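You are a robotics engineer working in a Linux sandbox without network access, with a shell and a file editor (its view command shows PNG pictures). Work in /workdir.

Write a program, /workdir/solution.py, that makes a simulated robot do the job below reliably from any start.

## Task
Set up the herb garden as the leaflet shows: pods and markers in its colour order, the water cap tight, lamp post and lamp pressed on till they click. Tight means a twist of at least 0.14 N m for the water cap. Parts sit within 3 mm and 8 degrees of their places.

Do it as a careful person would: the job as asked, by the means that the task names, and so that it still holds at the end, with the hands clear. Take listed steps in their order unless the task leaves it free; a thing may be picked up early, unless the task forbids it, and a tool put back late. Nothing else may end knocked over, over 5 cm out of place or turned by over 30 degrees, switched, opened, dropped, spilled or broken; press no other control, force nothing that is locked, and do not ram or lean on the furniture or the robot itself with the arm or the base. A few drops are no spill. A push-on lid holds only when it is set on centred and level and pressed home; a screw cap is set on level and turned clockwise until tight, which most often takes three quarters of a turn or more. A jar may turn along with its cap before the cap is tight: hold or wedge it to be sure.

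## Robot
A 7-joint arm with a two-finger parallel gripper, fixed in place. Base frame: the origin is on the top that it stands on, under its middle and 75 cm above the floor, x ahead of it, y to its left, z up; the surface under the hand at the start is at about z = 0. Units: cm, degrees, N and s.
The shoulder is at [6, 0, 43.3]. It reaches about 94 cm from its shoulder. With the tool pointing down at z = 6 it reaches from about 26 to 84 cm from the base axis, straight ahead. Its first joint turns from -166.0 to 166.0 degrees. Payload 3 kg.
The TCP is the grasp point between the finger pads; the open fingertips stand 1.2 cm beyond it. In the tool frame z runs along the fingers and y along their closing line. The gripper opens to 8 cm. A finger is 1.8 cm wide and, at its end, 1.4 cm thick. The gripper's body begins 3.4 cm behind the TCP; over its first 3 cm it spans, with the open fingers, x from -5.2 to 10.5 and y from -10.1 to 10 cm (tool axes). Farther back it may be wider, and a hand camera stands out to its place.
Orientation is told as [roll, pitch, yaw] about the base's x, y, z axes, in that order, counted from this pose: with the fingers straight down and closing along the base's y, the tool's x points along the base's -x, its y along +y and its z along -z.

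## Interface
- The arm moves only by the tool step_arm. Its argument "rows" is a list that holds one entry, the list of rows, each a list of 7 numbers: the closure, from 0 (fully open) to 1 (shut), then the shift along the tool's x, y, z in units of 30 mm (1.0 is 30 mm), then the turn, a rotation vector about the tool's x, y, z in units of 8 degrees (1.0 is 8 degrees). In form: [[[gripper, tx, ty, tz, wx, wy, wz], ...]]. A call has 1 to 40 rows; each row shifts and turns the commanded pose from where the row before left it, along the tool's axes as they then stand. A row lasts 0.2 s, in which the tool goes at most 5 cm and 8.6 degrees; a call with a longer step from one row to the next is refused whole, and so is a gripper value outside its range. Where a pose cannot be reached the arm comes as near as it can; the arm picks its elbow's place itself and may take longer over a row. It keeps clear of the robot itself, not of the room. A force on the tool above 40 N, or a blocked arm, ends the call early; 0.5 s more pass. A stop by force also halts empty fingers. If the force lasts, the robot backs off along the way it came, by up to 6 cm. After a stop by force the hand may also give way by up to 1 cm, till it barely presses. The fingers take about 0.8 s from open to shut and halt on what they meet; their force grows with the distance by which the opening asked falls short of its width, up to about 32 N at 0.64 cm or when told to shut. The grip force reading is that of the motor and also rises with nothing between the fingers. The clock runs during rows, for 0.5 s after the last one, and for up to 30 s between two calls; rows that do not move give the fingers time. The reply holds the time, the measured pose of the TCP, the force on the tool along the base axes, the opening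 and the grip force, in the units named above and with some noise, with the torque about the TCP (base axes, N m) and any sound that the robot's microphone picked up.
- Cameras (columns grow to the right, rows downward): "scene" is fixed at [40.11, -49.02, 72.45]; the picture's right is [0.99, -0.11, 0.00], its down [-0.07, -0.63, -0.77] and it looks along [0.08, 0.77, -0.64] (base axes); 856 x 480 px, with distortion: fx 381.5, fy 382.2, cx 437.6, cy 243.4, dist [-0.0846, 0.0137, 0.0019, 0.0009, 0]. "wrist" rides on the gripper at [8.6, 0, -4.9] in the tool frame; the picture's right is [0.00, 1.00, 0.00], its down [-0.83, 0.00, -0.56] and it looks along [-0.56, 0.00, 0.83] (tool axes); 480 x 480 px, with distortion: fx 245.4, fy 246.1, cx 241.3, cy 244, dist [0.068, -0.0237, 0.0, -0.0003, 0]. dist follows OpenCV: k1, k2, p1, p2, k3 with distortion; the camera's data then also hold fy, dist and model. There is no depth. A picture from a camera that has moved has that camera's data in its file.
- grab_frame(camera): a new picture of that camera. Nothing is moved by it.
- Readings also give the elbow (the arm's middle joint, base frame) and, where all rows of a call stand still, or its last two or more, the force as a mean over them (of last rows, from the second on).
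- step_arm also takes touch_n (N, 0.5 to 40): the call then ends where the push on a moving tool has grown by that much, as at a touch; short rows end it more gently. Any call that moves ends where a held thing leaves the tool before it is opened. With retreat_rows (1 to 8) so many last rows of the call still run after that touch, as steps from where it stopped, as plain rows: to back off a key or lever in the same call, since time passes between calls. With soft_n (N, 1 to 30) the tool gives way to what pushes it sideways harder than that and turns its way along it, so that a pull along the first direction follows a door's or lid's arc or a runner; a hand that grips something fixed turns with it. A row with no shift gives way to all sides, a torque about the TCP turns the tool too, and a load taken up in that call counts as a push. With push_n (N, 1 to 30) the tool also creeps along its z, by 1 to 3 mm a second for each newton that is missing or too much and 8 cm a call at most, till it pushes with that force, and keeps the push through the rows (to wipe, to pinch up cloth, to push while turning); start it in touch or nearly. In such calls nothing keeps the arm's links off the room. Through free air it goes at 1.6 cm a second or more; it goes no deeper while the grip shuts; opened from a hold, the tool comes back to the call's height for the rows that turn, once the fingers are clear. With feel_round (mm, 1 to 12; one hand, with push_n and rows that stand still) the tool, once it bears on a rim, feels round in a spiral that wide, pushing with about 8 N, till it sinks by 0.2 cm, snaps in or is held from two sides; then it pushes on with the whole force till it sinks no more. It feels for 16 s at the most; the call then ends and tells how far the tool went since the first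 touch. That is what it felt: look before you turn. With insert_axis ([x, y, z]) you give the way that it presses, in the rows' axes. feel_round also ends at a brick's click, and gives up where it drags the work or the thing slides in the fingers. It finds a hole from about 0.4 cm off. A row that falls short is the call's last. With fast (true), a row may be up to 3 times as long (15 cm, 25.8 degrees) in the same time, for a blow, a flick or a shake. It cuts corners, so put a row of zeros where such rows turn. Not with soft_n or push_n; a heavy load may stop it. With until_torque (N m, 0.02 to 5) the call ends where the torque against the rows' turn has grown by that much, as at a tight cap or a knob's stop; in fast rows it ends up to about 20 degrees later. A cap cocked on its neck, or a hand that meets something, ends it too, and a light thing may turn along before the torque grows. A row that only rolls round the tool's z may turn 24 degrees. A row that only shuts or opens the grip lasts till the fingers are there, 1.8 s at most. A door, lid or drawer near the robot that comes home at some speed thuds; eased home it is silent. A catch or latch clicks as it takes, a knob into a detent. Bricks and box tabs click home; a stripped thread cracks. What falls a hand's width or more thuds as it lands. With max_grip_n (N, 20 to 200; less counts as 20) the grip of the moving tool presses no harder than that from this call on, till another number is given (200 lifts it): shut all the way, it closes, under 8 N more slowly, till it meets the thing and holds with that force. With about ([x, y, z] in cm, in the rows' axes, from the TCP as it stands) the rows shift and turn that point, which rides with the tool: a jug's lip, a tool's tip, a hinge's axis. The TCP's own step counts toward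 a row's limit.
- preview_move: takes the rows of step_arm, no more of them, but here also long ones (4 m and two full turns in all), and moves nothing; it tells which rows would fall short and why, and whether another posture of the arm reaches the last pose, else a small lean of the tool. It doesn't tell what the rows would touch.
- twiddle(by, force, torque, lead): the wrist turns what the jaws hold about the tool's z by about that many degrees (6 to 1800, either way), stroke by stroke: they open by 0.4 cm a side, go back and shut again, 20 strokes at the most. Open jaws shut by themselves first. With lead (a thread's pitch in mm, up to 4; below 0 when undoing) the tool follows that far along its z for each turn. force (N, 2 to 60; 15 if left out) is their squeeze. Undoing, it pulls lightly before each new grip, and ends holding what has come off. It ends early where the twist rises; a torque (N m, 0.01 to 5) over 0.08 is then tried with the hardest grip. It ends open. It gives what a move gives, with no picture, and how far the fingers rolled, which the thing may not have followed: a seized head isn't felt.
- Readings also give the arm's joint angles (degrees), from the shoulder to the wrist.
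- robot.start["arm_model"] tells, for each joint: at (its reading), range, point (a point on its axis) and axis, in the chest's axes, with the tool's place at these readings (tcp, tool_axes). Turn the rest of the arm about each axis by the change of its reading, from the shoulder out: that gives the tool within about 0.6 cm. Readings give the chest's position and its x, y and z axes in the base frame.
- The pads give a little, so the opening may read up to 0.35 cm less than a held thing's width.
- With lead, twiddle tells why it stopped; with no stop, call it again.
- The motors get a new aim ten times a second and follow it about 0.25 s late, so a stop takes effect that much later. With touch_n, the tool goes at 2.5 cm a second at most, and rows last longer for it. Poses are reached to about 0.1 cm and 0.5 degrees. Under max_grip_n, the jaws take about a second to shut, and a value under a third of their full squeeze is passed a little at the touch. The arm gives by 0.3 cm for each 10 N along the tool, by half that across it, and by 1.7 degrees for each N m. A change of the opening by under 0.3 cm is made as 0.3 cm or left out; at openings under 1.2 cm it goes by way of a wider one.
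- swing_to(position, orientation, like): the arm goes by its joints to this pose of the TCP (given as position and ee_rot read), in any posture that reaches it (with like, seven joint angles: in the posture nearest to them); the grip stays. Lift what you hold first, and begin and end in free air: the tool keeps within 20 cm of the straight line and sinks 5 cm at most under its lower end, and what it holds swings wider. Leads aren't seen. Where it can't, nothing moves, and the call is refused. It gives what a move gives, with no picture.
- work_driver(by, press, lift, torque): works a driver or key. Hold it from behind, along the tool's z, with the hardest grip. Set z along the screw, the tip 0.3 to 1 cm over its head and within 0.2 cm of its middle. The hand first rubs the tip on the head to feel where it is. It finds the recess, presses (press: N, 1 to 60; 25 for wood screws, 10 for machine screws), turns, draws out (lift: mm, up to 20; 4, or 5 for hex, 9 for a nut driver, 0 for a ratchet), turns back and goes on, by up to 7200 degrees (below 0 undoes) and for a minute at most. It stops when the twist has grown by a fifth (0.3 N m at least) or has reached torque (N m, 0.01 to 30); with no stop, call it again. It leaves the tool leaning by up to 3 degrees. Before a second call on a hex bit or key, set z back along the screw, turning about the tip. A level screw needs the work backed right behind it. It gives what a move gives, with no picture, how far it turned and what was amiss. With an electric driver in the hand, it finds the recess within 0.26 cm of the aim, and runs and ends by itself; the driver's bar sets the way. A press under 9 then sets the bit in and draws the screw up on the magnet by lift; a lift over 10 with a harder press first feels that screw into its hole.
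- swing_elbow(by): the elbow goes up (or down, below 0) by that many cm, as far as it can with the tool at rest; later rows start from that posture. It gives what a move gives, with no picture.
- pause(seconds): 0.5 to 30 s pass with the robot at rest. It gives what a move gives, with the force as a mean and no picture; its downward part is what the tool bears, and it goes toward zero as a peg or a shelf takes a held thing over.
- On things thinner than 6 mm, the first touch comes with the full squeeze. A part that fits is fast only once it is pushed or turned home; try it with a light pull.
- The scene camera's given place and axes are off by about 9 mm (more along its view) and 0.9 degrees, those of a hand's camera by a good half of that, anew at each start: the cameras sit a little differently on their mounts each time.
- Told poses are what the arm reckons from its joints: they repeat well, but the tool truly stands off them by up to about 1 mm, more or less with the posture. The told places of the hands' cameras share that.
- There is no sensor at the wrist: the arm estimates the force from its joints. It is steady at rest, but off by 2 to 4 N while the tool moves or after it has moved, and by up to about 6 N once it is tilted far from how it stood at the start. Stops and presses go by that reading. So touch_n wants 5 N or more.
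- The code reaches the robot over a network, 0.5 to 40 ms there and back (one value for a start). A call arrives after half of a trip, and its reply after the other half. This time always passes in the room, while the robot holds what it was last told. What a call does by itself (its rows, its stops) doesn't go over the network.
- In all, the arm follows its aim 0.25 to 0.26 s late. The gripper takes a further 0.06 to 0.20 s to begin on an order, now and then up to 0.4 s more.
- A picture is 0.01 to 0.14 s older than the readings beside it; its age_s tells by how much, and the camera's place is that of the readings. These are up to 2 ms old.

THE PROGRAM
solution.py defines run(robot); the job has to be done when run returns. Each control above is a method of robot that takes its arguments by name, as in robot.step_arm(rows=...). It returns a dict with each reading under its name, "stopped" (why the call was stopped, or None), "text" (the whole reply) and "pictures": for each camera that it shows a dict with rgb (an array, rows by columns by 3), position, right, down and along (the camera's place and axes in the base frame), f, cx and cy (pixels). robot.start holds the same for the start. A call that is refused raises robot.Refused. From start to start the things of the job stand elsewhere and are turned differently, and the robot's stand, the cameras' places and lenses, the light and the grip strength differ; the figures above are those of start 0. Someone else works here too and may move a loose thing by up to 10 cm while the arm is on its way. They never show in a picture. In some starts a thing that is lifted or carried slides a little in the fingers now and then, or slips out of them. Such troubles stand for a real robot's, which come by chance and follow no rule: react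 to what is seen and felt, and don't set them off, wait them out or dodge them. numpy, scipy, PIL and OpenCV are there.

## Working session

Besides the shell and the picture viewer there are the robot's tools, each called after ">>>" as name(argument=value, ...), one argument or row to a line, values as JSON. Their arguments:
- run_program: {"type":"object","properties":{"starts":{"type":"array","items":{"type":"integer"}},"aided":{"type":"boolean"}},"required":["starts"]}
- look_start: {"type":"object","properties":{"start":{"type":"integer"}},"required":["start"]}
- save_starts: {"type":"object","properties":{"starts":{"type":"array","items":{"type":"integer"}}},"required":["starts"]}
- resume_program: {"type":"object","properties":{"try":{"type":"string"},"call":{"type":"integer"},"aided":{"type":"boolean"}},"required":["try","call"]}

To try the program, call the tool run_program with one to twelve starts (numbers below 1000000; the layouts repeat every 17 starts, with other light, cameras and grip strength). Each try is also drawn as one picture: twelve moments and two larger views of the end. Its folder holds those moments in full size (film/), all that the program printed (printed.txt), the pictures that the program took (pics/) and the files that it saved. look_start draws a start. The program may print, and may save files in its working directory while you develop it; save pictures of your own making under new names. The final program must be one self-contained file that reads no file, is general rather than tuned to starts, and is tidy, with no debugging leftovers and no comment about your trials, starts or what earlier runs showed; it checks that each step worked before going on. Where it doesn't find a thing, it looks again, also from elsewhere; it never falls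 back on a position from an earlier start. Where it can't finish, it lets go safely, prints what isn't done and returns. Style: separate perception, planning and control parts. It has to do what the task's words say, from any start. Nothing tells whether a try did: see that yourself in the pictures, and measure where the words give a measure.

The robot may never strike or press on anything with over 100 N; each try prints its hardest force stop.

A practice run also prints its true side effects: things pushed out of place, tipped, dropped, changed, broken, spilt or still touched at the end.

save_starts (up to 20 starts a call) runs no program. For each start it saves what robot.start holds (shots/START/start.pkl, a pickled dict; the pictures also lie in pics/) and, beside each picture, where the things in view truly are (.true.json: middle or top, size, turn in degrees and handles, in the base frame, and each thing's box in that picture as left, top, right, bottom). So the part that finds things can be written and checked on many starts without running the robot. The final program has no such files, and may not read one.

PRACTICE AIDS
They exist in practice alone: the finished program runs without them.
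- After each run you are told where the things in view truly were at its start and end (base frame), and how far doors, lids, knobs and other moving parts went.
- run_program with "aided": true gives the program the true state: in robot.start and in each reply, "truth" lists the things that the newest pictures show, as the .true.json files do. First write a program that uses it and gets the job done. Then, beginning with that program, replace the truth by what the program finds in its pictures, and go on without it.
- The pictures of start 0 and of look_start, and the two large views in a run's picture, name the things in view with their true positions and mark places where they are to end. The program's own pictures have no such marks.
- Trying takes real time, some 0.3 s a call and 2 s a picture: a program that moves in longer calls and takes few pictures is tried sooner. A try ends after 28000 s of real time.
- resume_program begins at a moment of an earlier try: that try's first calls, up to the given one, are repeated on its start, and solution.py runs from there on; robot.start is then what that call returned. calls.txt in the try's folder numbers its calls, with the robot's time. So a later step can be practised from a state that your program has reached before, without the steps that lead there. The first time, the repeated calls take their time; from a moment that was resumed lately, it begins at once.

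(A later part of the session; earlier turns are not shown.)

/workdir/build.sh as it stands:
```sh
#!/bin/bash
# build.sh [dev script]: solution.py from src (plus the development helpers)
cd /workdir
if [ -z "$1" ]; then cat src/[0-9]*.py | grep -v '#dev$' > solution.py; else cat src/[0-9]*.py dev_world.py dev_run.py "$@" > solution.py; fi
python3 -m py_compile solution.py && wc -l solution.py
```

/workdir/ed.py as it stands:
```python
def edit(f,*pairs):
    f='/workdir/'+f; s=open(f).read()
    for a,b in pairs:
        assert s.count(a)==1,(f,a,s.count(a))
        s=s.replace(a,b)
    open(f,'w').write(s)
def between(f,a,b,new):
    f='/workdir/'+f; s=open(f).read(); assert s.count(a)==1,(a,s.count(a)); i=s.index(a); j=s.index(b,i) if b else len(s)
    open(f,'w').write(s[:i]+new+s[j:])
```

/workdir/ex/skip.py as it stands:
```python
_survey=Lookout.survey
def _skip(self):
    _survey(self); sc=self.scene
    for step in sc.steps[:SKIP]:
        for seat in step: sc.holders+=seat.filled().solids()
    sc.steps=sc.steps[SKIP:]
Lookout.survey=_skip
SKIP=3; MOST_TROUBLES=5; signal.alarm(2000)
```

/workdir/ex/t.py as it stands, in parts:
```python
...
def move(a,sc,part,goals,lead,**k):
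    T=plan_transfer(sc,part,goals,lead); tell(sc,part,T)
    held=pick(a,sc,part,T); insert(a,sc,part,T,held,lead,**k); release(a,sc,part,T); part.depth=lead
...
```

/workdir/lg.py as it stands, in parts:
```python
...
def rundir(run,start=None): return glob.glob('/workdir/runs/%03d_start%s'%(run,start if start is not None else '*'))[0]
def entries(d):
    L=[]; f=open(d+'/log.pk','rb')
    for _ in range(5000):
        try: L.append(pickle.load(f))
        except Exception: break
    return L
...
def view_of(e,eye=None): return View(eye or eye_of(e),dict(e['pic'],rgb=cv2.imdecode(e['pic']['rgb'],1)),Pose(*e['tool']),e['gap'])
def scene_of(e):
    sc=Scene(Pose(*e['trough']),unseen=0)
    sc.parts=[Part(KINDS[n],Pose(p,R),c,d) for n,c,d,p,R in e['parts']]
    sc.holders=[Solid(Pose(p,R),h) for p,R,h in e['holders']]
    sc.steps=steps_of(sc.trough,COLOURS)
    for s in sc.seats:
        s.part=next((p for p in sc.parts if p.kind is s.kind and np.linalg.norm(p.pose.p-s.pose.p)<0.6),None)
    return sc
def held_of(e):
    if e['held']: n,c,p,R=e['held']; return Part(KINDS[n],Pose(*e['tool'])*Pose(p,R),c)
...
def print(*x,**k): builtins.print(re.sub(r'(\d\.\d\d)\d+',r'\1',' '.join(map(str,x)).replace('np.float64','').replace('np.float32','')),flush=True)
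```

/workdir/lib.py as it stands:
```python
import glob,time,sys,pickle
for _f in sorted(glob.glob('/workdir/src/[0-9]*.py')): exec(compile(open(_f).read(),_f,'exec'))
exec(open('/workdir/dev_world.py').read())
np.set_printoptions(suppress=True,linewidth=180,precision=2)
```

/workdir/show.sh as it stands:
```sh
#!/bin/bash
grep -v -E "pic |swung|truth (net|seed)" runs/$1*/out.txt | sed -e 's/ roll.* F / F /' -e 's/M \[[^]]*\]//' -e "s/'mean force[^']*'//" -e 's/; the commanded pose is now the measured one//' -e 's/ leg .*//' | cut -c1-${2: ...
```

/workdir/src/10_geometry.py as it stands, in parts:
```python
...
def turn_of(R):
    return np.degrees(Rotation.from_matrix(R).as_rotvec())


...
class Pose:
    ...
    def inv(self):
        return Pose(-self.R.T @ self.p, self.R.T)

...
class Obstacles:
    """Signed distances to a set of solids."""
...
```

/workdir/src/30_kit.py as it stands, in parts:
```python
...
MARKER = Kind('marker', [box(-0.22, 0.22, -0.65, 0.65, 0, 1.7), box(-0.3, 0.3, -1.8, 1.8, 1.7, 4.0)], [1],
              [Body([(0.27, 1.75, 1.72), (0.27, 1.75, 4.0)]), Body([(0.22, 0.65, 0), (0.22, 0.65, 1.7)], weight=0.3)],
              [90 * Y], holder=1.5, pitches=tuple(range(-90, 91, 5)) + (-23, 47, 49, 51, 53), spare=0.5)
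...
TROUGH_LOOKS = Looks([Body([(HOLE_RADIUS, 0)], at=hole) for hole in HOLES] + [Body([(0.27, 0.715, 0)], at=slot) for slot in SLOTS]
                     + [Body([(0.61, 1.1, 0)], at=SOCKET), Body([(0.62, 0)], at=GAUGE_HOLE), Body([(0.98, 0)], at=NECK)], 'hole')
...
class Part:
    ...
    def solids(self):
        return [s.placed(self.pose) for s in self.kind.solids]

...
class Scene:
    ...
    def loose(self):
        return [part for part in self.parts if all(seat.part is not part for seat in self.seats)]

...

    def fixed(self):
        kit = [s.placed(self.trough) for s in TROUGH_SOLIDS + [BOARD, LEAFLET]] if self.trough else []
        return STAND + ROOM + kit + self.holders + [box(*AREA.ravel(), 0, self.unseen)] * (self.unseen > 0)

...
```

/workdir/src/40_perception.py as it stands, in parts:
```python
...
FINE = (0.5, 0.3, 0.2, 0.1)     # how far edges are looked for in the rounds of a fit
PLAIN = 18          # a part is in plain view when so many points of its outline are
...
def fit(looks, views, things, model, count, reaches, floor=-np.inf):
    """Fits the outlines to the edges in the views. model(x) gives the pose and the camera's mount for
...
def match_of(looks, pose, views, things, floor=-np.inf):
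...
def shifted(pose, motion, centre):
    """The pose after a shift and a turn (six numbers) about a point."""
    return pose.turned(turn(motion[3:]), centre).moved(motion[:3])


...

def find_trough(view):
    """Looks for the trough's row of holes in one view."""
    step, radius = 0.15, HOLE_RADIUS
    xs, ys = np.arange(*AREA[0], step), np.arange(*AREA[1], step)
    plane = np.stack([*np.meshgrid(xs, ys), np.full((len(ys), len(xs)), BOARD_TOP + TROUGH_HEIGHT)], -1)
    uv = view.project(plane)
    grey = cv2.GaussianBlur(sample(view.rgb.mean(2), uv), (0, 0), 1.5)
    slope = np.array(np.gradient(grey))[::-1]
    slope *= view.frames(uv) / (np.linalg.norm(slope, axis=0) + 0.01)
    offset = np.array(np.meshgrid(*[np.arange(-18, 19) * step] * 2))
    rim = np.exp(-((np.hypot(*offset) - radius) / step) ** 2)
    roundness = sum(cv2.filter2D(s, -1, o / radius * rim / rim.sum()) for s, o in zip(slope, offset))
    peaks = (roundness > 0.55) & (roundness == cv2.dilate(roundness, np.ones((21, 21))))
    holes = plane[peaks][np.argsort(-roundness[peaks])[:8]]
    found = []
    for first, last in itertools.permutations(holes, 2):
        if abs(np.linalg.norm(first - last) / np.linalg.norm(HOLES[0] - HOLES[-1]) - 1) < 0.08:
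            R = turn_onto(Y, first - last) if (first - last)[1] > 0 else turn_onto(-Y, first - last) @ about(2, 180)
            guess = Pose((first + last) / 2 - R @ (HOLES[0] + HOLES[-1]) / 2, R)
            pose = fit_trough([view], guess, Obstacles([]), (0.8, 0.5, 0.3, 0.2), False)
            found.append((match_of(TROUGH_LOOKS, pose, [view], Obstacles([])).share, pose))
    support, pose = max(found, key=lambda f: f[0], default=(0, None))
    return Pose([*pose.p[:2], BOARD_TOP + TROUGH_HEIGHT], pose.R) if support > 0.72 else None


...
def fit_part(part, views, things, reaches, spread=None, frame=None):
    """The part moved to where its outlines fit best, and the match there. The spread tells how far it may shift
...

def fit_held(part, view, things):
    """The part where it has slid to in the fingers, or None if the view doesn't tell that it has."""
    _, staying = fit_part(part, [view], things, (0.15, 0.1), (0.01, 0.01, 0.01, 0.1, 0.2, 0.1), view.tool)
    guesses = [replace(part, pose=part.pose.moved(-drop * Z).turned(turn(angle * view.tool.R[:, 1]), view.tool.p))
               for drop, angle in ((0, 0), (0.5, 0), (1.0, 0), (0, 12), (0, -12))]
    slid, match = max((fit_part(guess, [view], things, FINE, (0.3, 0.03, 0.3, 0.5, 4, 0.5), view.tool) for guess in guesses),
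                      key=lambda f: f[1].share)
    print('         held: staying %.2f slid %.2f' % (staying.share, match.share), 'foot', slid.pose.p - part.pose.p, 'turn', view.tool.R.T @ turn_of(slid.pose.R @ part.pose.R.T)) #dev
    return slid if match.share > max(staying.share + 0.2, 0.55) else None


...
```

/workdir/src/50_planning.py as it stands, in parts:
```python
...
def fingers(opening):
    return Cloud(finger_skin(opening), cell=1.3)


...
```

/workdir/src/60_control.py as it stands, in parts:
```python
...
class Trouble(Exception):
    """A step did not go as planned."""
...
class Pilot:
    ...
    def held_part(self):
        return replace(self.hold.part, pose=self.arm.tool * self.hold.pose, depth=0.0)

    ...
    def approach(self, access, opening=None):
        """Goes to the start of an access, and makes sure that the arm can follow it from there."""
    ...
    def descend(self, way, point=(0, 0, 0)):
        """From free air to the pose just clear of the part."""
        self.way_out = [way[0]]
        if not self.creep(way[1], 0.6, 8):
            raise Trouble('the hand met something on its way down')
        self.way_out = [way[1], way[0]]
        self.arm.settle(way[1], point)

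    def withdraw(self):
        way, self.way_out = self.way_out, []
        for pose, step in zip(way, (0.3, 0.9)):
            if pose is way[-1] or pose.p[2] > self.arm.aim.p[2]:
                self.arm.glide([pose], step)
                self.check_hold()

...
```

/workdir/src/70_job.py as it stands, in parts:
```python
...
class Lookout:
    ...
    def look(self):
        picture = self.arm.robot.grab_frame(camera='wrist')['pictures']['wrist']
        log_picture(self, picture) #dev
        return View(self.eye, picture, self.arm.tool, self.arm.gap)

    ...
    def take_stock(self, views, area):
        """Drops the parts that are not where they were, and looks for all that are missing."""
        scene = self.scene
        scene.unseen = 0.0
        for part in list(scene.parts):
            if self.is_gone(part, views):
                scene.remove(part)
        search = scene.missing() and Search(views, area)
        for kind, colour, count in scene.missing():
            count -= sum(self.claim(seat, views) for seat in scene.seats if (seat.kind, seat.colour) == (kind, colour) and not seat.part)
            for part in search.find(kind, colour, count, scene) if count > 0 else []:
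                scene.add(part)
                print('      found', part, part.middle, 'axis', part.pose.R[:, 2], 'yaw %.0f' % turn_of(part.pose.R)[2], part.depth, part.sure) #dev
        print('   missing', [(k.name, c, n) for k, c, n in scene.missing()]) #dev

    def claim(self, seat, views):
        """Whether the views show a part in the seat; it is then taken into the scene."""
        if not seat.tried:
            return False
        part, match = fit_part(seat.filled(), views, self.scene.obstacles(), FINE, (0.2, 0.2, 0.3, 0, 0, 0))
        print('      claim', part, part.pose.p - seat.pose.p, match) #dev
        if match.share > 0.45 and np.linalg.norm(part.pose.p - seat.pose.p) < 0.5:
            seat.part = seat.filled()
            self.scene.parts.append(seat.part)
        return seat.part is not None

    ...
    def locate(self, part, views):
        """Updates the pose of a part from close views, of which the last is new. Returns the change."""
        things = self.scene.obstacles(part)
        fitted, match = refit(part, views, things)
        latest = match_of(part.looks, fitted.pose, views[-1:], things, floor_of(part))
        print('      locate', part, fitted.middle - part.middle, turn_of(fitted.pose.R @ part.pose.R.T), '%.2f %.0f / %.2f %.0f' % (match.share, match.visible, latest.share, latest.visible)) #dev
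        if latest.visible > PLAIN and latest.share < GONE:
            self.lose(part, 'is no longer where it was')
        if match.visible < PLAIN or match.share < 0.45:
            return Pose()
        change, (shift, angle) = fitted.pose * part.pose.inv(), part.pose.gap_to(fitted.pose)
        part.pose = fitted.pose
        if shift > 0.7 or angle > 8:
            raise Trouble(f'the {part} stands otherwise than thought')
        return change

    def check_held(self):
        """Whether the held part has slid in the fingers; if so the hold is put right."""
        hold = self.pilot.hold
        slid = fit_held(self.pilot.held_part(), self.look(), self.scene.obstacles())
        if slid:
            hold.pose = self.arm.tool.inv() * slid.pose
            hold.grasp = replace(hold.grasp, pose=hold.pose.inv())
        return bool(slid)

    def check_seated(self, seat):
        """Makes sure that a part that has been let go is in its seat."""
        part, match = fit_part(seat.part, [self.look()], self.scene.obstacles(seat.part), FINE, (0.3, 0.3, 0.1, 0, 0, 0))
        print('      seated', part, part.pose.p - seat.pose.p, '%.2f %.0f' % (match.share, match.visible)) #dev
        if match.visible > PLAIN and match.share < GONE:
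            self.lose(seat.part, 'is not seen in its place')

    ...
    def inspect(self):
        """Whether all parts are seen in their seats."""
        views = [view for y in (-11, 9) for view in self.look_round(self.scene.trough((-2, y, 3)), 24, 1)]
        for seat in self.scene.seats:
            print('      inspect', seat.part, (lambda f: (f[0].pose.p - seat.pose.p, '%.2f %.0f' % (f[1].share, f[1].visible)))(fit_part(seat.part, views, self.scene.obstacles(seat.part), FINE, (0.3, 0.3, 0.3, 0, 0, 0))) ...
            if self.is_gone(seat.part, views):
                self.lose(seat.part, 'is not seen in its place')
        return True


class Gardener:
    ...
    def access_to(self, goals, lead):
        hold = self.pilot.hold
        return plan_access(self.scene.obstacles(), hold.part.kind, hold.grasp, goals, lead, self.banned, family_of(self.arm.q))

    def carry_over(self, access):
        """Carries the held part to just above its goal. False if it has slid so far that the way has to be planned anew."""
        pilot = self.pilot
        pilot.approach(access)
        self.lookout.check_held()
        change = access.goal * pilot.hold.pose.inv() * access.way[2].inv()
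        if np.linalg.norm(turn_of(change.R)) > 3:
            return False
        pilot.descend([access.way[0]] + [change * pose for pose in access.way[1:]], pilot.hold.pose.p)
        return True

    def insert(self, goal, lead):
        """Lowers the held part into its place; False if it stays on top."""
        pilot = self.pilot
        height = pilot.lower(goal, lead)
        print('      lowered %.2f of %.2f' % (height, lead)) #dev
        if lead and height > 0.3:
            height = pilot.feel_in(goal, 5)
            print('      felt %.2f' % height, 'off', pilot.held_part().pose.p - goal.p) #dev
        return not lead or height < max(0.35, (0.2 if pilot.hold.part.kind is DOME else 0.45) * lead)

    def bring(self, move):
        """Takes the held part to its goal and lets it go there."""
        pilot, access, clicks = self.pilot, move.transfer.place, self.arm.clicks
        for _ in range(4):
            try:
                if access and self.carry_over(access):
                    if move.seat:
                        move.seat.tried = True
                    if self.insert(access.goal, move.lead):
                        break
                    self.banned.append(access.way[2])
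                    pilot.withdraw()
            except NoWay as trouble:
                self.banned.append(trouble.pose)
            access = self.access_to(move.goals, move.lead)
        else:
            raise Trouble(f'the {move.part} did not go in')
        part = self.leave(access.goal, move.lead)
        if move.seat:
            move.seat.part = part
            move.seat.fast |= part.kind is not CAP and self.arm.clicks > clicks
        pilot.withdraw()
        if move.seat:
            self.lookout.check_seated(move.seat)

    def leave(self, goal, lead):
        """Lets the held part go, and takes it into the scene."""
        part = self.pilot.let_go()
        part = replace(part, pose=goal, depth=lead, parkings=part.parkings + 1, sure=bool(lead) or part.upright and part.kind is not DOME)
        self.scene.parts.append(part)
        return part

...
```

```bash
cd /workdir && cat > tmp/tr.py <<'EOF'
exec(open('lib.py').read()); exec(open('lg.py').read())
for s in (39,34,38,47):
    d=rundir(23,s); L=entries(d); txt=open(d+'/out.txt').read().split('\n'); out=[]
    for i,e in enumerate(L):
        if e['tag']!='check_held': continue
        k=next(j for j,l in enumerate(txt) if l.startswith('        pic %d '%i)); res=''
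        for l in txt[k+1:k+8]:
            if ' pic ' in l: break
            if 'lowered' in l: res='L'+l.split()[1]
            if 'felt' in l: res+=l[l.index('off')+3:]
        sc=scene_of(e); h=held_of(e); v=view_of(e)
        if abs(sc.trough.inv()(h.pose.p)[0])>7 or abs(sc.trough.inv()(h.pose.p)[1])>19: continue
        things=Obstacles([x for p in sc.parts+[h] for x in p.solids()])
        mount=v.eye.mount; spread=np.array([0.4,0.4,0,0,0,0.5])
        model=lambda x:(shifted(sc.trough,x*spread,np.r_[h.pose.p[:2],8.8]),mount)
        T=model(fit(TROUGH_LOOKS,[v],things,model,6,(0.6,0.4,0.2,0.1)))[0]; m=match_of(TROUGH_LOOKS,T,[v],things)
        g=np.r_[h.pose.p[:2],8.8]
        print(s,i,h.kind.name[:4],((T*sc.trough.inv())(g)-g)[:2],'%.2f'%turn_of(T.R@sc.trough.R.T)[2],'%.2f %.0f'%(m.share,m.visible),res)
EOF
timeout 300 python3 -c "exec(open('tmp/tr.py').read())"
```

```text
39 13 net  [0.03 0.02] -0.04 0.98 181 L0.01
39 17 net  [0.   0.03] -0.01 0.98 182 L0.03
39 21 net  [0.04 0.04] -0.01 0.96 142 L4.24 [-0.11 -0.15 -0.15]
39 25 net  [-0.06 -0.14] 0.04 0.97 111 L4.11 [-0.13 -0.17 -0.02]
39 29 pod [-0.07 -0.24] -0.06 0.94 59 L4.11 [ 0.07 -0.14 -0.02]
39 33 pod [-0.02 -0.18] -0.02 0.97 94 L-0.06
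39 37 pod [-0.07 -0.27] 0.04 0.95 62 
39 38 pod [-0.11 -0.3 ] 0.07 0.95 64 
39 39 pod [-0.12 -0.26] 0.04 0.95 61 L3.93 [-0.01 -0.04 -0.15]
39 43 pod [-0.04 -0.22] 0.02 0.96 80 L4.28 [-0.08 -0.15  0.03]
39 47 dome [-0.06 -0.26] -0.04 0.95 58 L2.22 [ 0.02 -0.21 -0.02]
39 51 dome [-0.07 -0.27] 0.03 0.95 59 L1.05 [-0.06 -0.24  0.03]
39 55 dome [-0.06 -0.21] 0.05 0.96 79 L0.88 [-0.02 -0.42  0.07]
39 59 dome [ 0.04 -0.29] 0.04 0.96 103 L0.98 [ 0.02 -0.47  0.66]
39 60 dome [ 0.05 -0.27] 0.04 0.96 85 
39 61 dome [ 0.05 -0.31] 0.01 0.96 87 L0.93 [ 0.07 -0.21  0.01]
39 65 mark [-0.02 -0.27] -0.00 0.95 58 L-0.18
39 68 mark [ 0.08 -0.26] 0.04 0.95 82 
39 69 mark [ 0.08 -0.26] 0.04 0.95 77 L1.82 [ 0.04 -0.35  0.61]
39 78 mark [-0.07 -0.69] 0.30 0.95 52 L1.62 [-0.04  0.28  1.45]
39 79 mark [-0.02 -0.63] 0.25 0.95 54 L1.40 [ 0.02 -0.38  0.89]
39 80 mark [-0.05 -0.65] 0.18 0.93 42 L1.07 [0.34 0.31 0.96]
39 81 mark [-0.01 -0.63] 0.24 0.94 56 L1.96 [0.22 0.37 1.05]
39 82 mark [-0.08 -0.68] 0.18 0.93 55 L1.23 [ 0.25 -0.12  0.61]
34 13 net  [-0.02  0.02] -0.10 0.95 184 L4.17 [ 0.06 -0.23 -0.01]
34 17 net  [ 0.04 -0.1 ] -0.12 0.96 186 L4.22 [ 0.1  -0.16 -0.02]
34 21 net  [ 0.03 -0.1 ] -0.06 0.98 145 L0.02
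34 31 net  [ 0.04 -0.1 ] -0.05 0.97 95 L2.82 [-0.09  0.01 -0.03]
34 35 pod [-0.06  0.01] -0.21 0.96 67 L-0.02
34 39 pod [-0.14  0.03] -0.29 0.97 99 
34 40 pod [-0.13  0.02] -0.31 0.96 98 L4.31 [-0.26 -0.01  0.  ]
34 44 pod [-0.04 -0.01] -0.28 0.95 66 L-0.03
34 59 pod [-0.07  0.01] -0.15 0.91 61 L-0.02
34 63 dome [-0.04 -0.02] -0.24 0.95 64 L0.94 [0.1  0.15 0.01]
34 67 dome [-0.02 -0.02] -0.21 0.96 65 L0.88 [-0.2   0.09 -0.02]
34 71 dome [-0.08  0.06] -0.23 0.96 88 L0.03
34 75 dome [-0.13  0.05] -0.30 0.97 101 L-0.02
34 79 mark [-0.17  0.04] -0.29 0.96 66 L0.04
34 82 mark [-0.12  0.05] 0.11 0.96 91 L1.57 [-0.12  0.04  0.01]
34 98 mark [-0.15  0.03] -0.18 0.93 43 L0.04
34 101 mark [-0.05  0.05] -0.26 0.94 51 L1.48 [-0.11 -0.07  0.03]
38 23 net  [0.   0.03] 0.05 0.98 185 L-0.04
38 27 net  [0.01 0.03] 0.08 0.98 187 L0.03
38 31 net  [-0.    0.02] 0.04 0.95 144 L4.17 [-0.06 -0.08  0.  ]
38 35 net  [-0.03 -0.05] 0.07 0.97 118 L0.02
38 39 pod [-0.04 -0.04] 0.08 0.94 72 L-0.02
38 43 pod [-0.04 -0.09] 0.04 0.96 66 L-0.03
38 47 pod [-0.02 -0.06] 0.01 0.95 64 L-0.03
38 51 pod [-0.01 -0.13] 0.03 0.97 93 
38 52 pod [-0.  -0.1] 0.02 0.96 88 L4.17 [-0.19 -0.18  2.03]
38 56 dome [ 0.   -0.11] -0.01 0.95 60 L-0.03
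38 60 dome [-0.   -0.11] -0.00 0.96 69 L-0.04
38 64 dome [ 0.02 -0.1 ] 0.08 0.95 65 L-0.04
38 77 dome [-0.01 -0.09] 0.01 0.97 83 L0.01
38 81 mark [-0.02 -0.06] -0.02 0.95 61 L-0.03
38 84 mark [ 0.01 -0.12] 0.04 0.96 87 L-0.01
38 88 mark [-0.02 -0.05] -0.00 0.94 50 L0.05
38 91 mark [-0.02 -0.08] -0.03 0.95 54 L1.71 [ 0.22 -0.08  0.15]
38 100 mark [ 0.01 -0.09] 0.04 0.94 48 
38 101 mark [-0.07 -0.06] -0.07 0.92 40 L1.30 [ 0.12 -0.14 -0.15]
38 104 mark [-0.02 -0.1 ] 0.26 0.94 50 L0.01
47 13 net  [0.02 0.06] 0.07 0.97 180 L-0.03
47 17 net  [0.02 0.06] 0.05 0.98 181 L0.74 [-0.08  0.08 -0.02]
47 21 net  [-0.05  0.  ] 0.15 0.98 139 L-0.00
47 25 net  [-0.02  0.01] 0.11 0.97 117 L0.01
47 29 pod [0.02 0.01] 0.12 0.97 102 L-0.01
47 33 pod [-0.07 -0.02] 0.12 0.95 64 L0.00
47 37 pod [-0.01 -0.03] 0.17 0.95 65 L-0.03
47 47 pod [-0.07  0.  ] 0.12 0.96 66 L4.08 [-0.09  0.18 -0.02]
47 51 dome [-0.19 -0.03] 0.31 0.95 62 L0.02
47 55 dome [-0.16 -0.02] 0.28 0.95 63 L0.84 [-0.09  0.07  0.01]
47 59 dome [-0.09  0.01] 0.28 0.97 85 L0.01
47 63 dome [-0.04  0.02] 0.33 0.96 75 L0.02
47 67 mark [ 0.01 -0.03] 0.29 0.95 56 L0.05
47 70 mark [-0.07 -0.04] 0.20 0.97 85 L0.03
```

```bash
cd /workdir && for s in 39:65 39:69 34:79 34:82 34:98 34:101 38:81 38:84 38:88 38:91 38:100 38:101 38:104 47:67 47:70; do echo $s $(grep -A1 "pic ${s#*:} check_held" runs/023_start${s%:*}/out.txt | tail -1); done; grep -h "weak" runs/023_start39/out.txt | sed -n '1,14p' | cut -c1-120; grep -h -B1 "lamp post is no" runs/023_start47/out.txt | cut -c1-120; grep -h " seated" runs/023_start*/out.txt | awk '{k=($2=="net")?"pot":($3=="pod"||$3=="marker")?$3:$2; s[k]=s[k]" "$(NF-1)"/"$NF} END{for(k in s) print k, s[k]}'
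```

```text
39:65 held: staying 0.63 slid 0.86 foot [ 0.21 0.47 -0.23] turn [ 0.19 -1.82 0.12]
39:69 held: staying 0.86 slid 0.88 foot [-0.03 0. 0.02] turn [ 0.06 -0.05 -0.07]
34:79 held: staying 0.66 slid 0.89 foot [-0.01 0.08 0.08] turn [-0.49 -1.86 0.13]
34:82 held: staying 0.78 slid 0.86 foot [0.04 0.01 0.19] turn [ 0.12 -5.75 -0.24]
34:98 held: staying 0.79 slid 0.86 foot [ 0.18 -0.1 -0.04] turn [ 0.06 -3.05 -0.05]
34:101 held: staying 0.75 slid 0.87 foot [ 0.01 0.06 -0. ] turn [-0.28 0.39 -0.05]
38:81 held: staying 0.58 slid 0.87 foot [ 0.02 0.06 -0.06] turn [-0.01 -2.4 -0.07]
38:84 held: staying 0.81 slid 0.86 foot [-0.06 -0.04 0.14] turn [ 0.21 -4.95 0.08]
38:88 held: staying 0.78 slid 0.89 foot [ 0.02 0.1 -0.01] turn [-0.3 -5.95 0.18]
38:91 held: staying 0.09 slid 0.89 foot [ 0.13 -0.04 -0.16] turn [-0.28 -1.1 -0.02]
38:100 held: staying 0.44 slid 0.91 foot [ 0.67 -0.38 -0.11] turn [ 0.03 -10.55 -0.03]
38:101 held: staying 0.89 slid 0.90 foot [-0.22 0.37 0.09] turn [-0.05 7.52 0.05]
38:104 held: staying 0.80 slid 0.85 foot [-0.04 -0.04 -0.02] turn [0.17 1.03 0.07]
47:67 held: staying 0.84 slid 0.86 foot [-0.02 -0.11 -0. ] turn [ 0.1 -0.14 -0.03]
47:70 held: staying 0.82 slid 0.87 foot [-0.11 -0.02 0.22] turn [ 0.12 -4.75 0.03]
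      weak lamp [24.52 13.73  2.55] Match(share=(0.38), visible=(73.6), views=0)
      weak dome [36.03 21.   11.4 ] Match(share=(0.12), visible=(127.5), views=0)
      weak net pot [36.04 28.2   7.3 ] Match(share=(0.23), visible=(42.0), views=1)
      weak yellow pod [36.03 21.    8.2 ] Match(share=(0.0), visible=(59.0), views=0)
      weak lamp post [17.56 24.7   9.6 ] Match(share=(0.34), visible=(376.5), views=2)
      weak net pot [36.03 21.    7.3 ] Match(share=(0.37), visible=(128.0), views=2)
      weak dome [36.03 13.8  11.4 ] Match(share=(0.13), visible=(181.5), views=0)
      weak lamp post [17.56 24.7   9.6 ] Match(share=(0.39), visible=(265.5), views=2)
      weak purple pod [36.03 13.8   8.2 ] Match(share=(0.0), visible=(49.0), views=0)
      weak dome [36.04 35.4  11.4 ] Match(share=(0.17), visible=(213.5), views=0)
      weak net pot [36.04 35.4   7.3 ] Match(share=(0.36), visible=(46.0), views=0)
      weak green pod [36.04 35.4   8.2 ] Match(share=(0.0), visible=(46.0), views=0)
      weak dome [36.04 20.16 11.  ] Match(share=(0.35), visible=(222.0), views=1)
      weak dome [35.9 13.2 11. ] Match(share=(0.36), visible=(171.0), views=1)
      weak lamp post [17.46 24.65  9.6 ] Match(share=(0.14), visible=(41.0), views=0)
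931 s: the lamp post is no longer where it was
pod  0.86/24 0.87/25 0.85/24 0.88/24 0.88/23 0.86/24 0.84/23 0.90/27 0.77/22 0.82/22 0.86/22 0.87/22 0.89/25 0.86/24 0.88/24 0.85/24
marker  0.90/28 0.90/29 0.87/27 0.89/24 0.89/28 0.88/25 0.87/27
pot  0.93/40 0.93/39 0.93/39 0.93/39 0.93/38 0.93/39 0.93/39 0.93/38 0.92/35 0.92/35 0.92/35 0.92/35 0.93/39 0.93/37 0.93/39 0.93/39
dome  0.83/70 0.82/72 0.70/68 0.80/73 0.81/67 0.69/67 0.77/72 0.72/70 0.79/64 0.74/64 0.62/62 0.45/60 0.80/70 0.79/68 0.69/68 0.74/96
```

```bash
cd /workdir && python3 - <<'EOF'
exec(open('ed.py').read())
edit('src/30_kit.py',("""    def fixed(self):""","""    def move_trough(self, pose):
        \"\"\"The trough has slid to that pose, with its seats and all that it carries.\"\"\"
        change, self.trough = pose * self.trough.inv(), pose
        for thing in self.seats + [part for part in self.parts if part.depth not in (0, part.kind.holder)]:
            thing.pose = change * thing.pose

    def fixed(self):"""))
edit('src/40_perception.py',("""def find_trough(view):""","""def track_trough(views, trough, things):
    \"\"\"The trough where it has slid to, and the match of its openings there.\"\"\"
    mount, spread = views[0].eye.mount, np.array([0.4, 0.4, 0, 0, 0, 0.4])

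    def model(x):
        return shifted(trough, x * spread, trough.p), mount

    pose = model(fit(TROUGH_LOOKS, views, things, model, 6, (0.6, 0.4, 0.2, 0.1)))[0]
    return pose, match_of(TROUGH_LOOKS, pose, views, things)


def find_trough(view):"""))
between('src/40_perception.py','def fit_held','    guesses = [replace','''def fit_held(part, view, things):
    """The part where it has slid to in the fingers, or None if the view doesn't tell that it has."""
    near = (0.15, 0.03, 0.15, 0.3, 0.7, 0.3) if part.kind is MARKER else (0.01, 0.01, 0.01, 0.1, 0.2, 0.1)
    stayed, staying = fit_part(part, [view], things, FINE[1:], near, view.tool)
''')
edit('src/40_perception.py',("    return slid if match.share > max(staying.share + 0.2, 0.55) else None","""    print('         near', stayed.pose.p - part.pose.p) #dev
    return slid if match.share > max(staying.share + 0.2, 0.55) else stayed if staying.share > 0.7 else None"""))
edit('src/70_job.py',("""        for part in list(scene.parts):
            if self.is_gone""","""        self.track(views)
        for part in scene.loose():
            if self.is_gone"""),
("""    def claim(self, seat, views):""","""    def track(self, views):
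        \"\"\"Follows the trough, which slides a little whenever something is pushed into it. Returns the change.\"\"\"
        parts, old = self.scene.parts + ([self.pilot.held_part()] if self.pilot.hold else []), self.scene.trough
        pose, match = track_trough(views, old, Obstacles([s for part in parts for s in part.solids()]))
        print('      track', (pose.p - old.p)[:2], turn_of(pose.R)[2], '%.2f %.0f' % (match.share, match.visible)) #dev
        if match.visible > PLAIN and match.share > 0.7:
            self.scene.move_trough(pose)
        return self.scene.trough * old.inv()

    def claim(self, seat, views):"""),
("""    def check_held(self):
        \"\"\"Whether the held part has slid in the fingers; if so the hold is put right.\"\"\"
""","""    def check_held(self, view):
        \"\"\"Puts the hold right if the part has slid in the fingers.\"\"\"
"""),
("self.pilot.held_part(), self.look(), self","self.pilot.held_part(), view, self"),
("        return bool(slid)\n",""),
("""        part, match = fit_part(seat.part, [self.look()], self""","""        views = [self.look()]
        self.track(views)
        part, match = fit_part(seat.part, views, self"""),
("""        for seat in self.scene.seats:
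            print('      inspect'""","""        self.track(views)
        for seat in self.scene.seats:
            print('      inspect'"""))
between('src/70_job.py','    def carry_over','    def insert','''    def carry_over(self, access):
        """Carries the held part to just above its goal, and returns the goal as it is seen from there;
        None if the part has slid so far in the fingers that the way has to be planned anew."""
        pilot, lookout = self.pilot, self.lookout
        pilot.approach(access)
        view = lookout.look()
        lookout.check_held(view)
        goal = lookout.track([view]) * access.goal
        change = goal * pilot.hold.pose.inv() * access.way[2].inv()
        if np.linalg.norm(turn_of(change.R)) > 3:
            return None
        pilot.descend([access.way[0]] + [change * pose for pose in access.way[1:]], pilot.hold.pose.p)
        return goal

''')
between('src/70_job.py','    def bring','        if move.seat:\n            move.seat.part = part','''    def bring(self, move):
        """Takes the held part to its goal and lets it go there."""
        pilot, clicks = self.pilot, self.arm.clicks
        goals = [self.scene.trough.inv() * goal for goal in move.goals]
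        for attempt in range(4):
            access = self.access_to([self.scene.trough * goal for goal in goals], move.lead)
            try:
                goal = access and self.carry_over(access)
                if goal:
                    if move.seat:
                        move.seat.tried = True
                    if self.insert(goal, move.lead):
                        break
                    self.banned += access.way[2:] * (attempt > 0)
                    pilot.withdraw()
            except NoWay as trouble:
                self.banned.append(trouble.pose)
        else:
            raise Trouble(f'the {move.part} did not go in')
        part = self.leave(goal, move.lead)
''')
edit('src/70_job.py',("""            if access and self.carry_over(access):
                self.insert(access.goal, lead)
                self.leave(access.goal, lead).sure""","""            goal = access and self.carry_over(access)
            if goal:
                self.insert(goal, lead)
                self.leave(goal, lead).sure"""))
edit('src/70_job.py',("""            try:
                goal = access and self.carry_over(access)
                if goal:
                    if move.seat""","""            access = access or move.transfer.place * (attempt == 0)
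            try:
                goal = access and self.carry_over(access)
                if goal:
                    if move.seat"""))
edit('src/70_job.py',("            access = access or move.transfer.place * (attempt == 0)\n","            access = access or (None if attempt else move.transfer.place)\n"))
EOF
./build.sh ex/skip.py
```

```text
2413 solution.py
```

>>> run_program(
  starts=[19,20,56,59],
)

```text
start 19: the program ran to its end; ended at 592 s after 303 calls; force stops 0; side effects: none; picture: runs/024_start19/film.png
truly, at the start (base frame, cm): net pot middle [13.9, 36.0, 4.1], turned -49.0 degrees; seed pod middle [22.4, 42.9, 4.6], turned 9.0 degrees; pod dome middle [28.0, -11.1, 3.4], turned -57.0 degrees; herb marker middle [18.0, -5.8, 3.4], turned -90.0 degrees; net pot middle [31.0, 41.0, 4.1], turned -90.0 degrees; seed pod middle [21.7, 26.7, 4.6], turned -126.0 degrees; pod dome middle [28.6, -18.4, 3.4], turned 167.0 degrees; herb marker middle [18.0, 4.2, 3.4], turned -90.0 degrees; net pot middle [26.2, 49.6, 4.1], turned 53.0 degrees; seed pod middle [13.7, 46.0, 4.6], turned -117.0 degrees; pod dome middle [39.5, -9.6, 3.4], turned -90.0 degrees; net pot middle [41.1, 47.1, 4.1], turned 148.0 degrees; seed pod middle [23.9, 34.9, 4.6], turned -123.0 degrees; pod dome middle [46.9, -18.1, 3.4], turned -28.0 degrees; herb marker middle [18.0, -0.8, 3.4], turned -90.0 degrees; float gauge middle [22.5, -17.8, 6.2], turned -90.0 degrees
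truly, at the end (base frame, cm): net pot middle [13.9, 35.9, 4.1], turned -48.0 degrees; seed pod middle [22.3, 42.8, 4.6], turned 9.0 degrees; pod dome middle [28.0, -11.2, 3.4], turned -57.0 degrees; herb marker middle [31.2, 30.2, 9.2], turned -90.0 degrees; net pot middle [30.9, 40.9, 4.1], turned -90.0 degrees; seed pod middle [54.1, 46.9, 4.6], turned -7.0 degrees; pod dome middle [28.7, -18.5, 3.4], turned 167.0 degrees; herb marker middle [26.5, 24.7, 1.5], turned -92.0 degrees; net pot middle [26.1, 49.5, 4.1], turned 53.0 degrees; seed pod middle [13.6, 45.9, 4.6], turned -117.0 degrees; pod dome middle [39.5, -9.7, 3.4], turned -90.0 degrees; herb marker middle [31.3, 15.8, 9.2], turned -89.0 degrees; net pot middle [41.0, 47.0, 4.1], turned 148.0 degrees; seed pod middle [22.4, 33.4, 4.6], turned -114.0 degrees; pod dome middle [47.0, -18.2, 3.4], turned -28.0 degrees; water cap middle [17.5, 11.1, 2.2], turned -90.0 degrees
371 s: the red marker is not seen in its place
548 s: no way was found to take a marker
558 s: no way was found to take a marker
570 s: no way was found to take a marker
581 s: no way was found to take a marker
592 s: no way was found to take a marker
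Not done: red marker, float gauge, water cap, lamp post, lamp
end 592 s, real 1155 s

start 20: the program ran to its end; ended at 686 s after 329 calls; force stops 0; side effects: none; picture: runs/024_start20/film.png
truly, at the start (base frame, cm): net pot middle [9.7, 33.0, 2.9], turned -71.0 degrees; seed pod middle [26.2, 27.3, 4.6], turned -154.0 degrees; pod dome middle [29.1, -10.5, 3.4], turned -47.0 degrees; herb marker middle [18.0, -5.8, 3.4], turned -90.0 degrees; net pot middle [29.0, 49.0, 4.1], turned -67.0 degrees; seed pod middle [17.5, 49.5, 4.6], turned -9.0 degrees; pod dome middle [31.0, -17.8, 3.4], turned -90.0 degrees; herb marker middle [18.0, 4.2, 3.4], turned -90.0 degrees; net pot middle [39.5, 49.2, 4.1], turned -90.0 degrees; seed pod middle [14.9, 40.7, 4.6], turned -65.0 degrees; pod dome middle [39.5, -9.6, 3.4], turned -90.0 degrees; herb marker middle [18.0, -10.8, 3.4], turned -90.0 degrees; net pot middle [27.9, 40.2, 4.1], turned 47.0 degrees; seed pod middle [36.4, 40.7, 4.6], turned 32.0 degrees; pod dome middle [48.7, -14.4, 3.4], turned 21.0 degrees; herb marker middle [18.0, -0.8, 3.4], turned -90.0 degrees
truly, at the end (base frame, cm): net pot middle [9.7, 33.0, 2.9], turned -71.0 degrees; seed pod middle [26.2, 27.2, 4.6], turned -154.0 degrees; pod dome middle [29.1, -10.6, 3.4], turned -47.0 degrees; herb marker middle [31.3, 30.1, 9.2], turned -89.0 degrees; net pot middle [28.9, 48.9, 4.1], turned -66.0 degrees; seed pod middle [17.4, 49.4, 4.6], turned -9.0 degrees; pod dome middle [31.1, -17.9, 3.4], turned -90.0 degrees; herb marker middle [31.3, 23.0, 9.2], turned -90.0 degrees; net pot middle [39.4, 49.1, 4.1], turned -90.0 degrees; seed pod middle [14.8, 40.6, 4.6], turned -65.0 degrees; pod dome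 middle [39.5, -9.7, 3.4], turned -90.0 degrees; herb marker middle [31.4, 15.7, 9.2], turned -89.0 degrees; net pot middle [27.8, 40.1, 4.1], turned 48.0 degrees; seed pod middle [36.3, 40.6, 4.6], turned 32.0 degrees; pod dome middle [48.8, -14.5, 3.4], turned 21.0 degrees; herb marker middle [31.5, 8.5, 9.2], turned -90.0 degrees
248 s: the finger did not get in between the markers
316 s: the red marker stands otherwise than thought
330 s: the red marker stands otherwise than thought
686 s: no way was found to the top of the lamp post
686 s: no way was found to the top of the lamp post
686 s: no way was found to the top of the lamp post
Not done: lamp post, lamp
end 686 s, real 1337 s

start 56: the program ran to its end; ended at 366 s after 138 calls; force stops 1, the hardest at 40 N; side effects: none; picture: runs/024_start56/film.png
truly, at the start (base frame, cm): net pot middle [31.0, 54.2, 4.1], turned -90.0 degrees; seed pod middle [17.5, 41.2, 4.6], turned 99.0 degrees; pod dome middle [31.0, -4.6, 3.4], turned -90.0 degrees; herb marker middle [18.0, -0.8, 3.4], turned -90.0 degrees; net pot middle [10.9, 47.3, 2.9], turned -118.0 degrees; seed pod middle [30.5, 45.3, 4.6], turned 71.0 degrees; pod dome middle [30.8, -15.3, 3.4], turned 5.0 degrees; herb marker middle [18.0, 9.2, 3.4], turned -90.0 degrees; net pot middle [39.1, 51.2, 4.1], turned -112.0 degrees; seed pod middle [36.1, 43.7, 4.6], turned -81.0 degrees; pod dome middle [38.0, -5.4, 3.4], turned -169.0 degrees; herb marker middle [18.0, -5.8, 3.4], turned -90.0 degrees; net pot middle [24.0, 43.2, 4.1], turned -165.0 degrees; seed pod middle [22.2, 32.2, 4.6], turned 44.0 degrees; pod dome middle [44.2, -15.7, 3.4], turned 8.0 degrees; herb marker middle [18.0, 4.2, 3.4], turned -90.0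 degrees
truly, at the end (base frame, cm): net pot middle [30.8, 54.1, 4.1], turned -90.0 degrees; seed pod middle [17.3, 41.1, 4.6], turned 98.0 degrees; pod dome middle [30.9, -4.7, 3.4], turned -90.0 degrees; herb marker middle [17.8, -0.9, 3.4], turned -89.0 degrees; net pot middle [10.8, 47.3, 2.9], turned -118.0 degrees; seed pod middle [30.3, 45.2, 4.6], turned 71.0 degrees; herb marker middle [31.1, 28.0, 9.2], turned -90.0 degrees; net pot middle [38.9, 51.1, 4.1], turned -112.0 degrees; seed pod middle [35.9, 43.6, 4.6], turned -81.0 degrees; pod dome middle [37.9, -5.5, 3.4], turned -169.0 degrees; herb marker middle [17.8, -5.9, 3.4], turned -90.0 degrees; net pot middle [23.8, 43.1, 4.1], turned -165.0 degrees; seed pod middle [22.0, 32.1, 4.6], turned 44.0 degrees; pod dome middle [44.1, -15.8, 3.4], turned 8.0 degrees; herb marker middle [17.8, 4.1, 3.4], turned -90.0 degrees; float gauge middle [22.3, -12.9, 6.2], turned -90.0 degrees
62 s: no way to [18.1  9.1  6.2]
102 s: no way to [18.9 -6.   6.2]
191 s: the red marker stands otherwise than thought
199 s: the red marker stands otherwise than thought
294 s: the purple marker was missed: the fingers closed to 0.0 cm on the purple marker
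362 s: the purple marker was missed: the fingers closed to 0.0 cm on the purple marker
Not done: green marker, yellow marker, purple marker, float gauge, water cap, lamp post, lamp
end 366 s, real 733 s

start 59: the program ran to its end; ended at 501 s after 250 calls; force stops 1, the hardest at 40 N; side effects: none; picture: runs/024_start59/film.png
truly, at the start (base frame, cm): net pot middle [31.0, 54.2, 4.1], turned -90.0 degrees; seed pod middle [17.6, 35.4, 4.6], turned 130.0 degrees; pod dome middle [31.0, -4.6, 3.4], turned -90.0 degrees; herb marker middle [18.0, -0.8, 3.4], turned -90.0 degrees; net pot middle [24.6, 46.9, 4.1], turned -62.0 degrees; seed pod middle [13.1, 50.0, 4.6], turned -131.0 degrees; pod dome middle [31.8, -14.5, 3.4], turned -91.0 degrees; herb marker middle [18.0, 9.2, 3.4], turned -90.0 degrees; net pot middle [39.5, 54.2, 4.1], turned -90.0 degrees; seed pod middle [9.5, 41.8, 3.4], turned -153.0 degrees; pod dome middle [39.5, -4.6, 3.4], turned -90.0 degrees; herb marker middle [18.0, -5.8, 3.4], turned -90.0 degrees; net pot middle [39.5, 46.0, 4.1], turned -90.0 degrees; seed pod middle [24.5, 36.8, 4.6], turned 127.0 degrees; pod dome middle [40.7, -13.0, 3.4], turned -109.0 degrees; herb marker middle [18.0, 4.2, 3.4], turned -90.0 degrees
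truly, at the end (base frame, cm): net pot middle [30.7, 53.9, 4.1], turned -90.0 degrees; seed pod middle [17.4, 35.1, 4.6], turned 131.0 degrees; pod dome middle [30.9, -4.9, 3.4], turned -90.0 degrees; herb marker middle [17.9, -1.1, 3.4], turned -86.0 degrees; net pot middle [24.4, 46.6, 4.1], turned -62.0 degrees; seed pod middle [12.8, 49.7, 4.6], turned -131.0 degrees; pod dome middle [31.7, -14.8, 3.4], turned -91.0 degrees; herb marker middle [31.2, 27.9, 9.2], turned -90.0 degrees; net pot middle [39.2, 53.9, 4.1], turned -90.0 degrees; seed pod middle [9.5, 41.8, 3.4], turned -153.0 degrees; pod dome middle [39.4, -4.9, 3.4], turned -90.0 degrees; herb marker middle [17.9, -6.2, 3.4], turned -90.0 degrees; net pot middle [39.3, 45.7, 4.1], turned -90.0 degrees; seed pod middle [24.3, 36.5, 4.6], turned 127.0 degrees; pod dome middle [40.6, -13.3, 3.4], turned -109.0 degrees; herb marker middle [31.1, 13.5, 9.2], turned -90.0 degrees
102 s: the red marker stands otherwise than thought
111 s: the red marker stands otherwise than thought
213 s: the purple marker was missed: the fingers closed to 0.0 cm on the purple marker
287 s: the purple marker was missed: the fingers closed to 1.3 cm on the purple marker
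471 s: the green marker was missed: the fingers closed to 0.0 cm on the green marker
501 s: no way was found to take a marker
Not done: green marker, yellow marker, float gauge, water cap, lamp post, lamp
end 501 s, real 954 s
```

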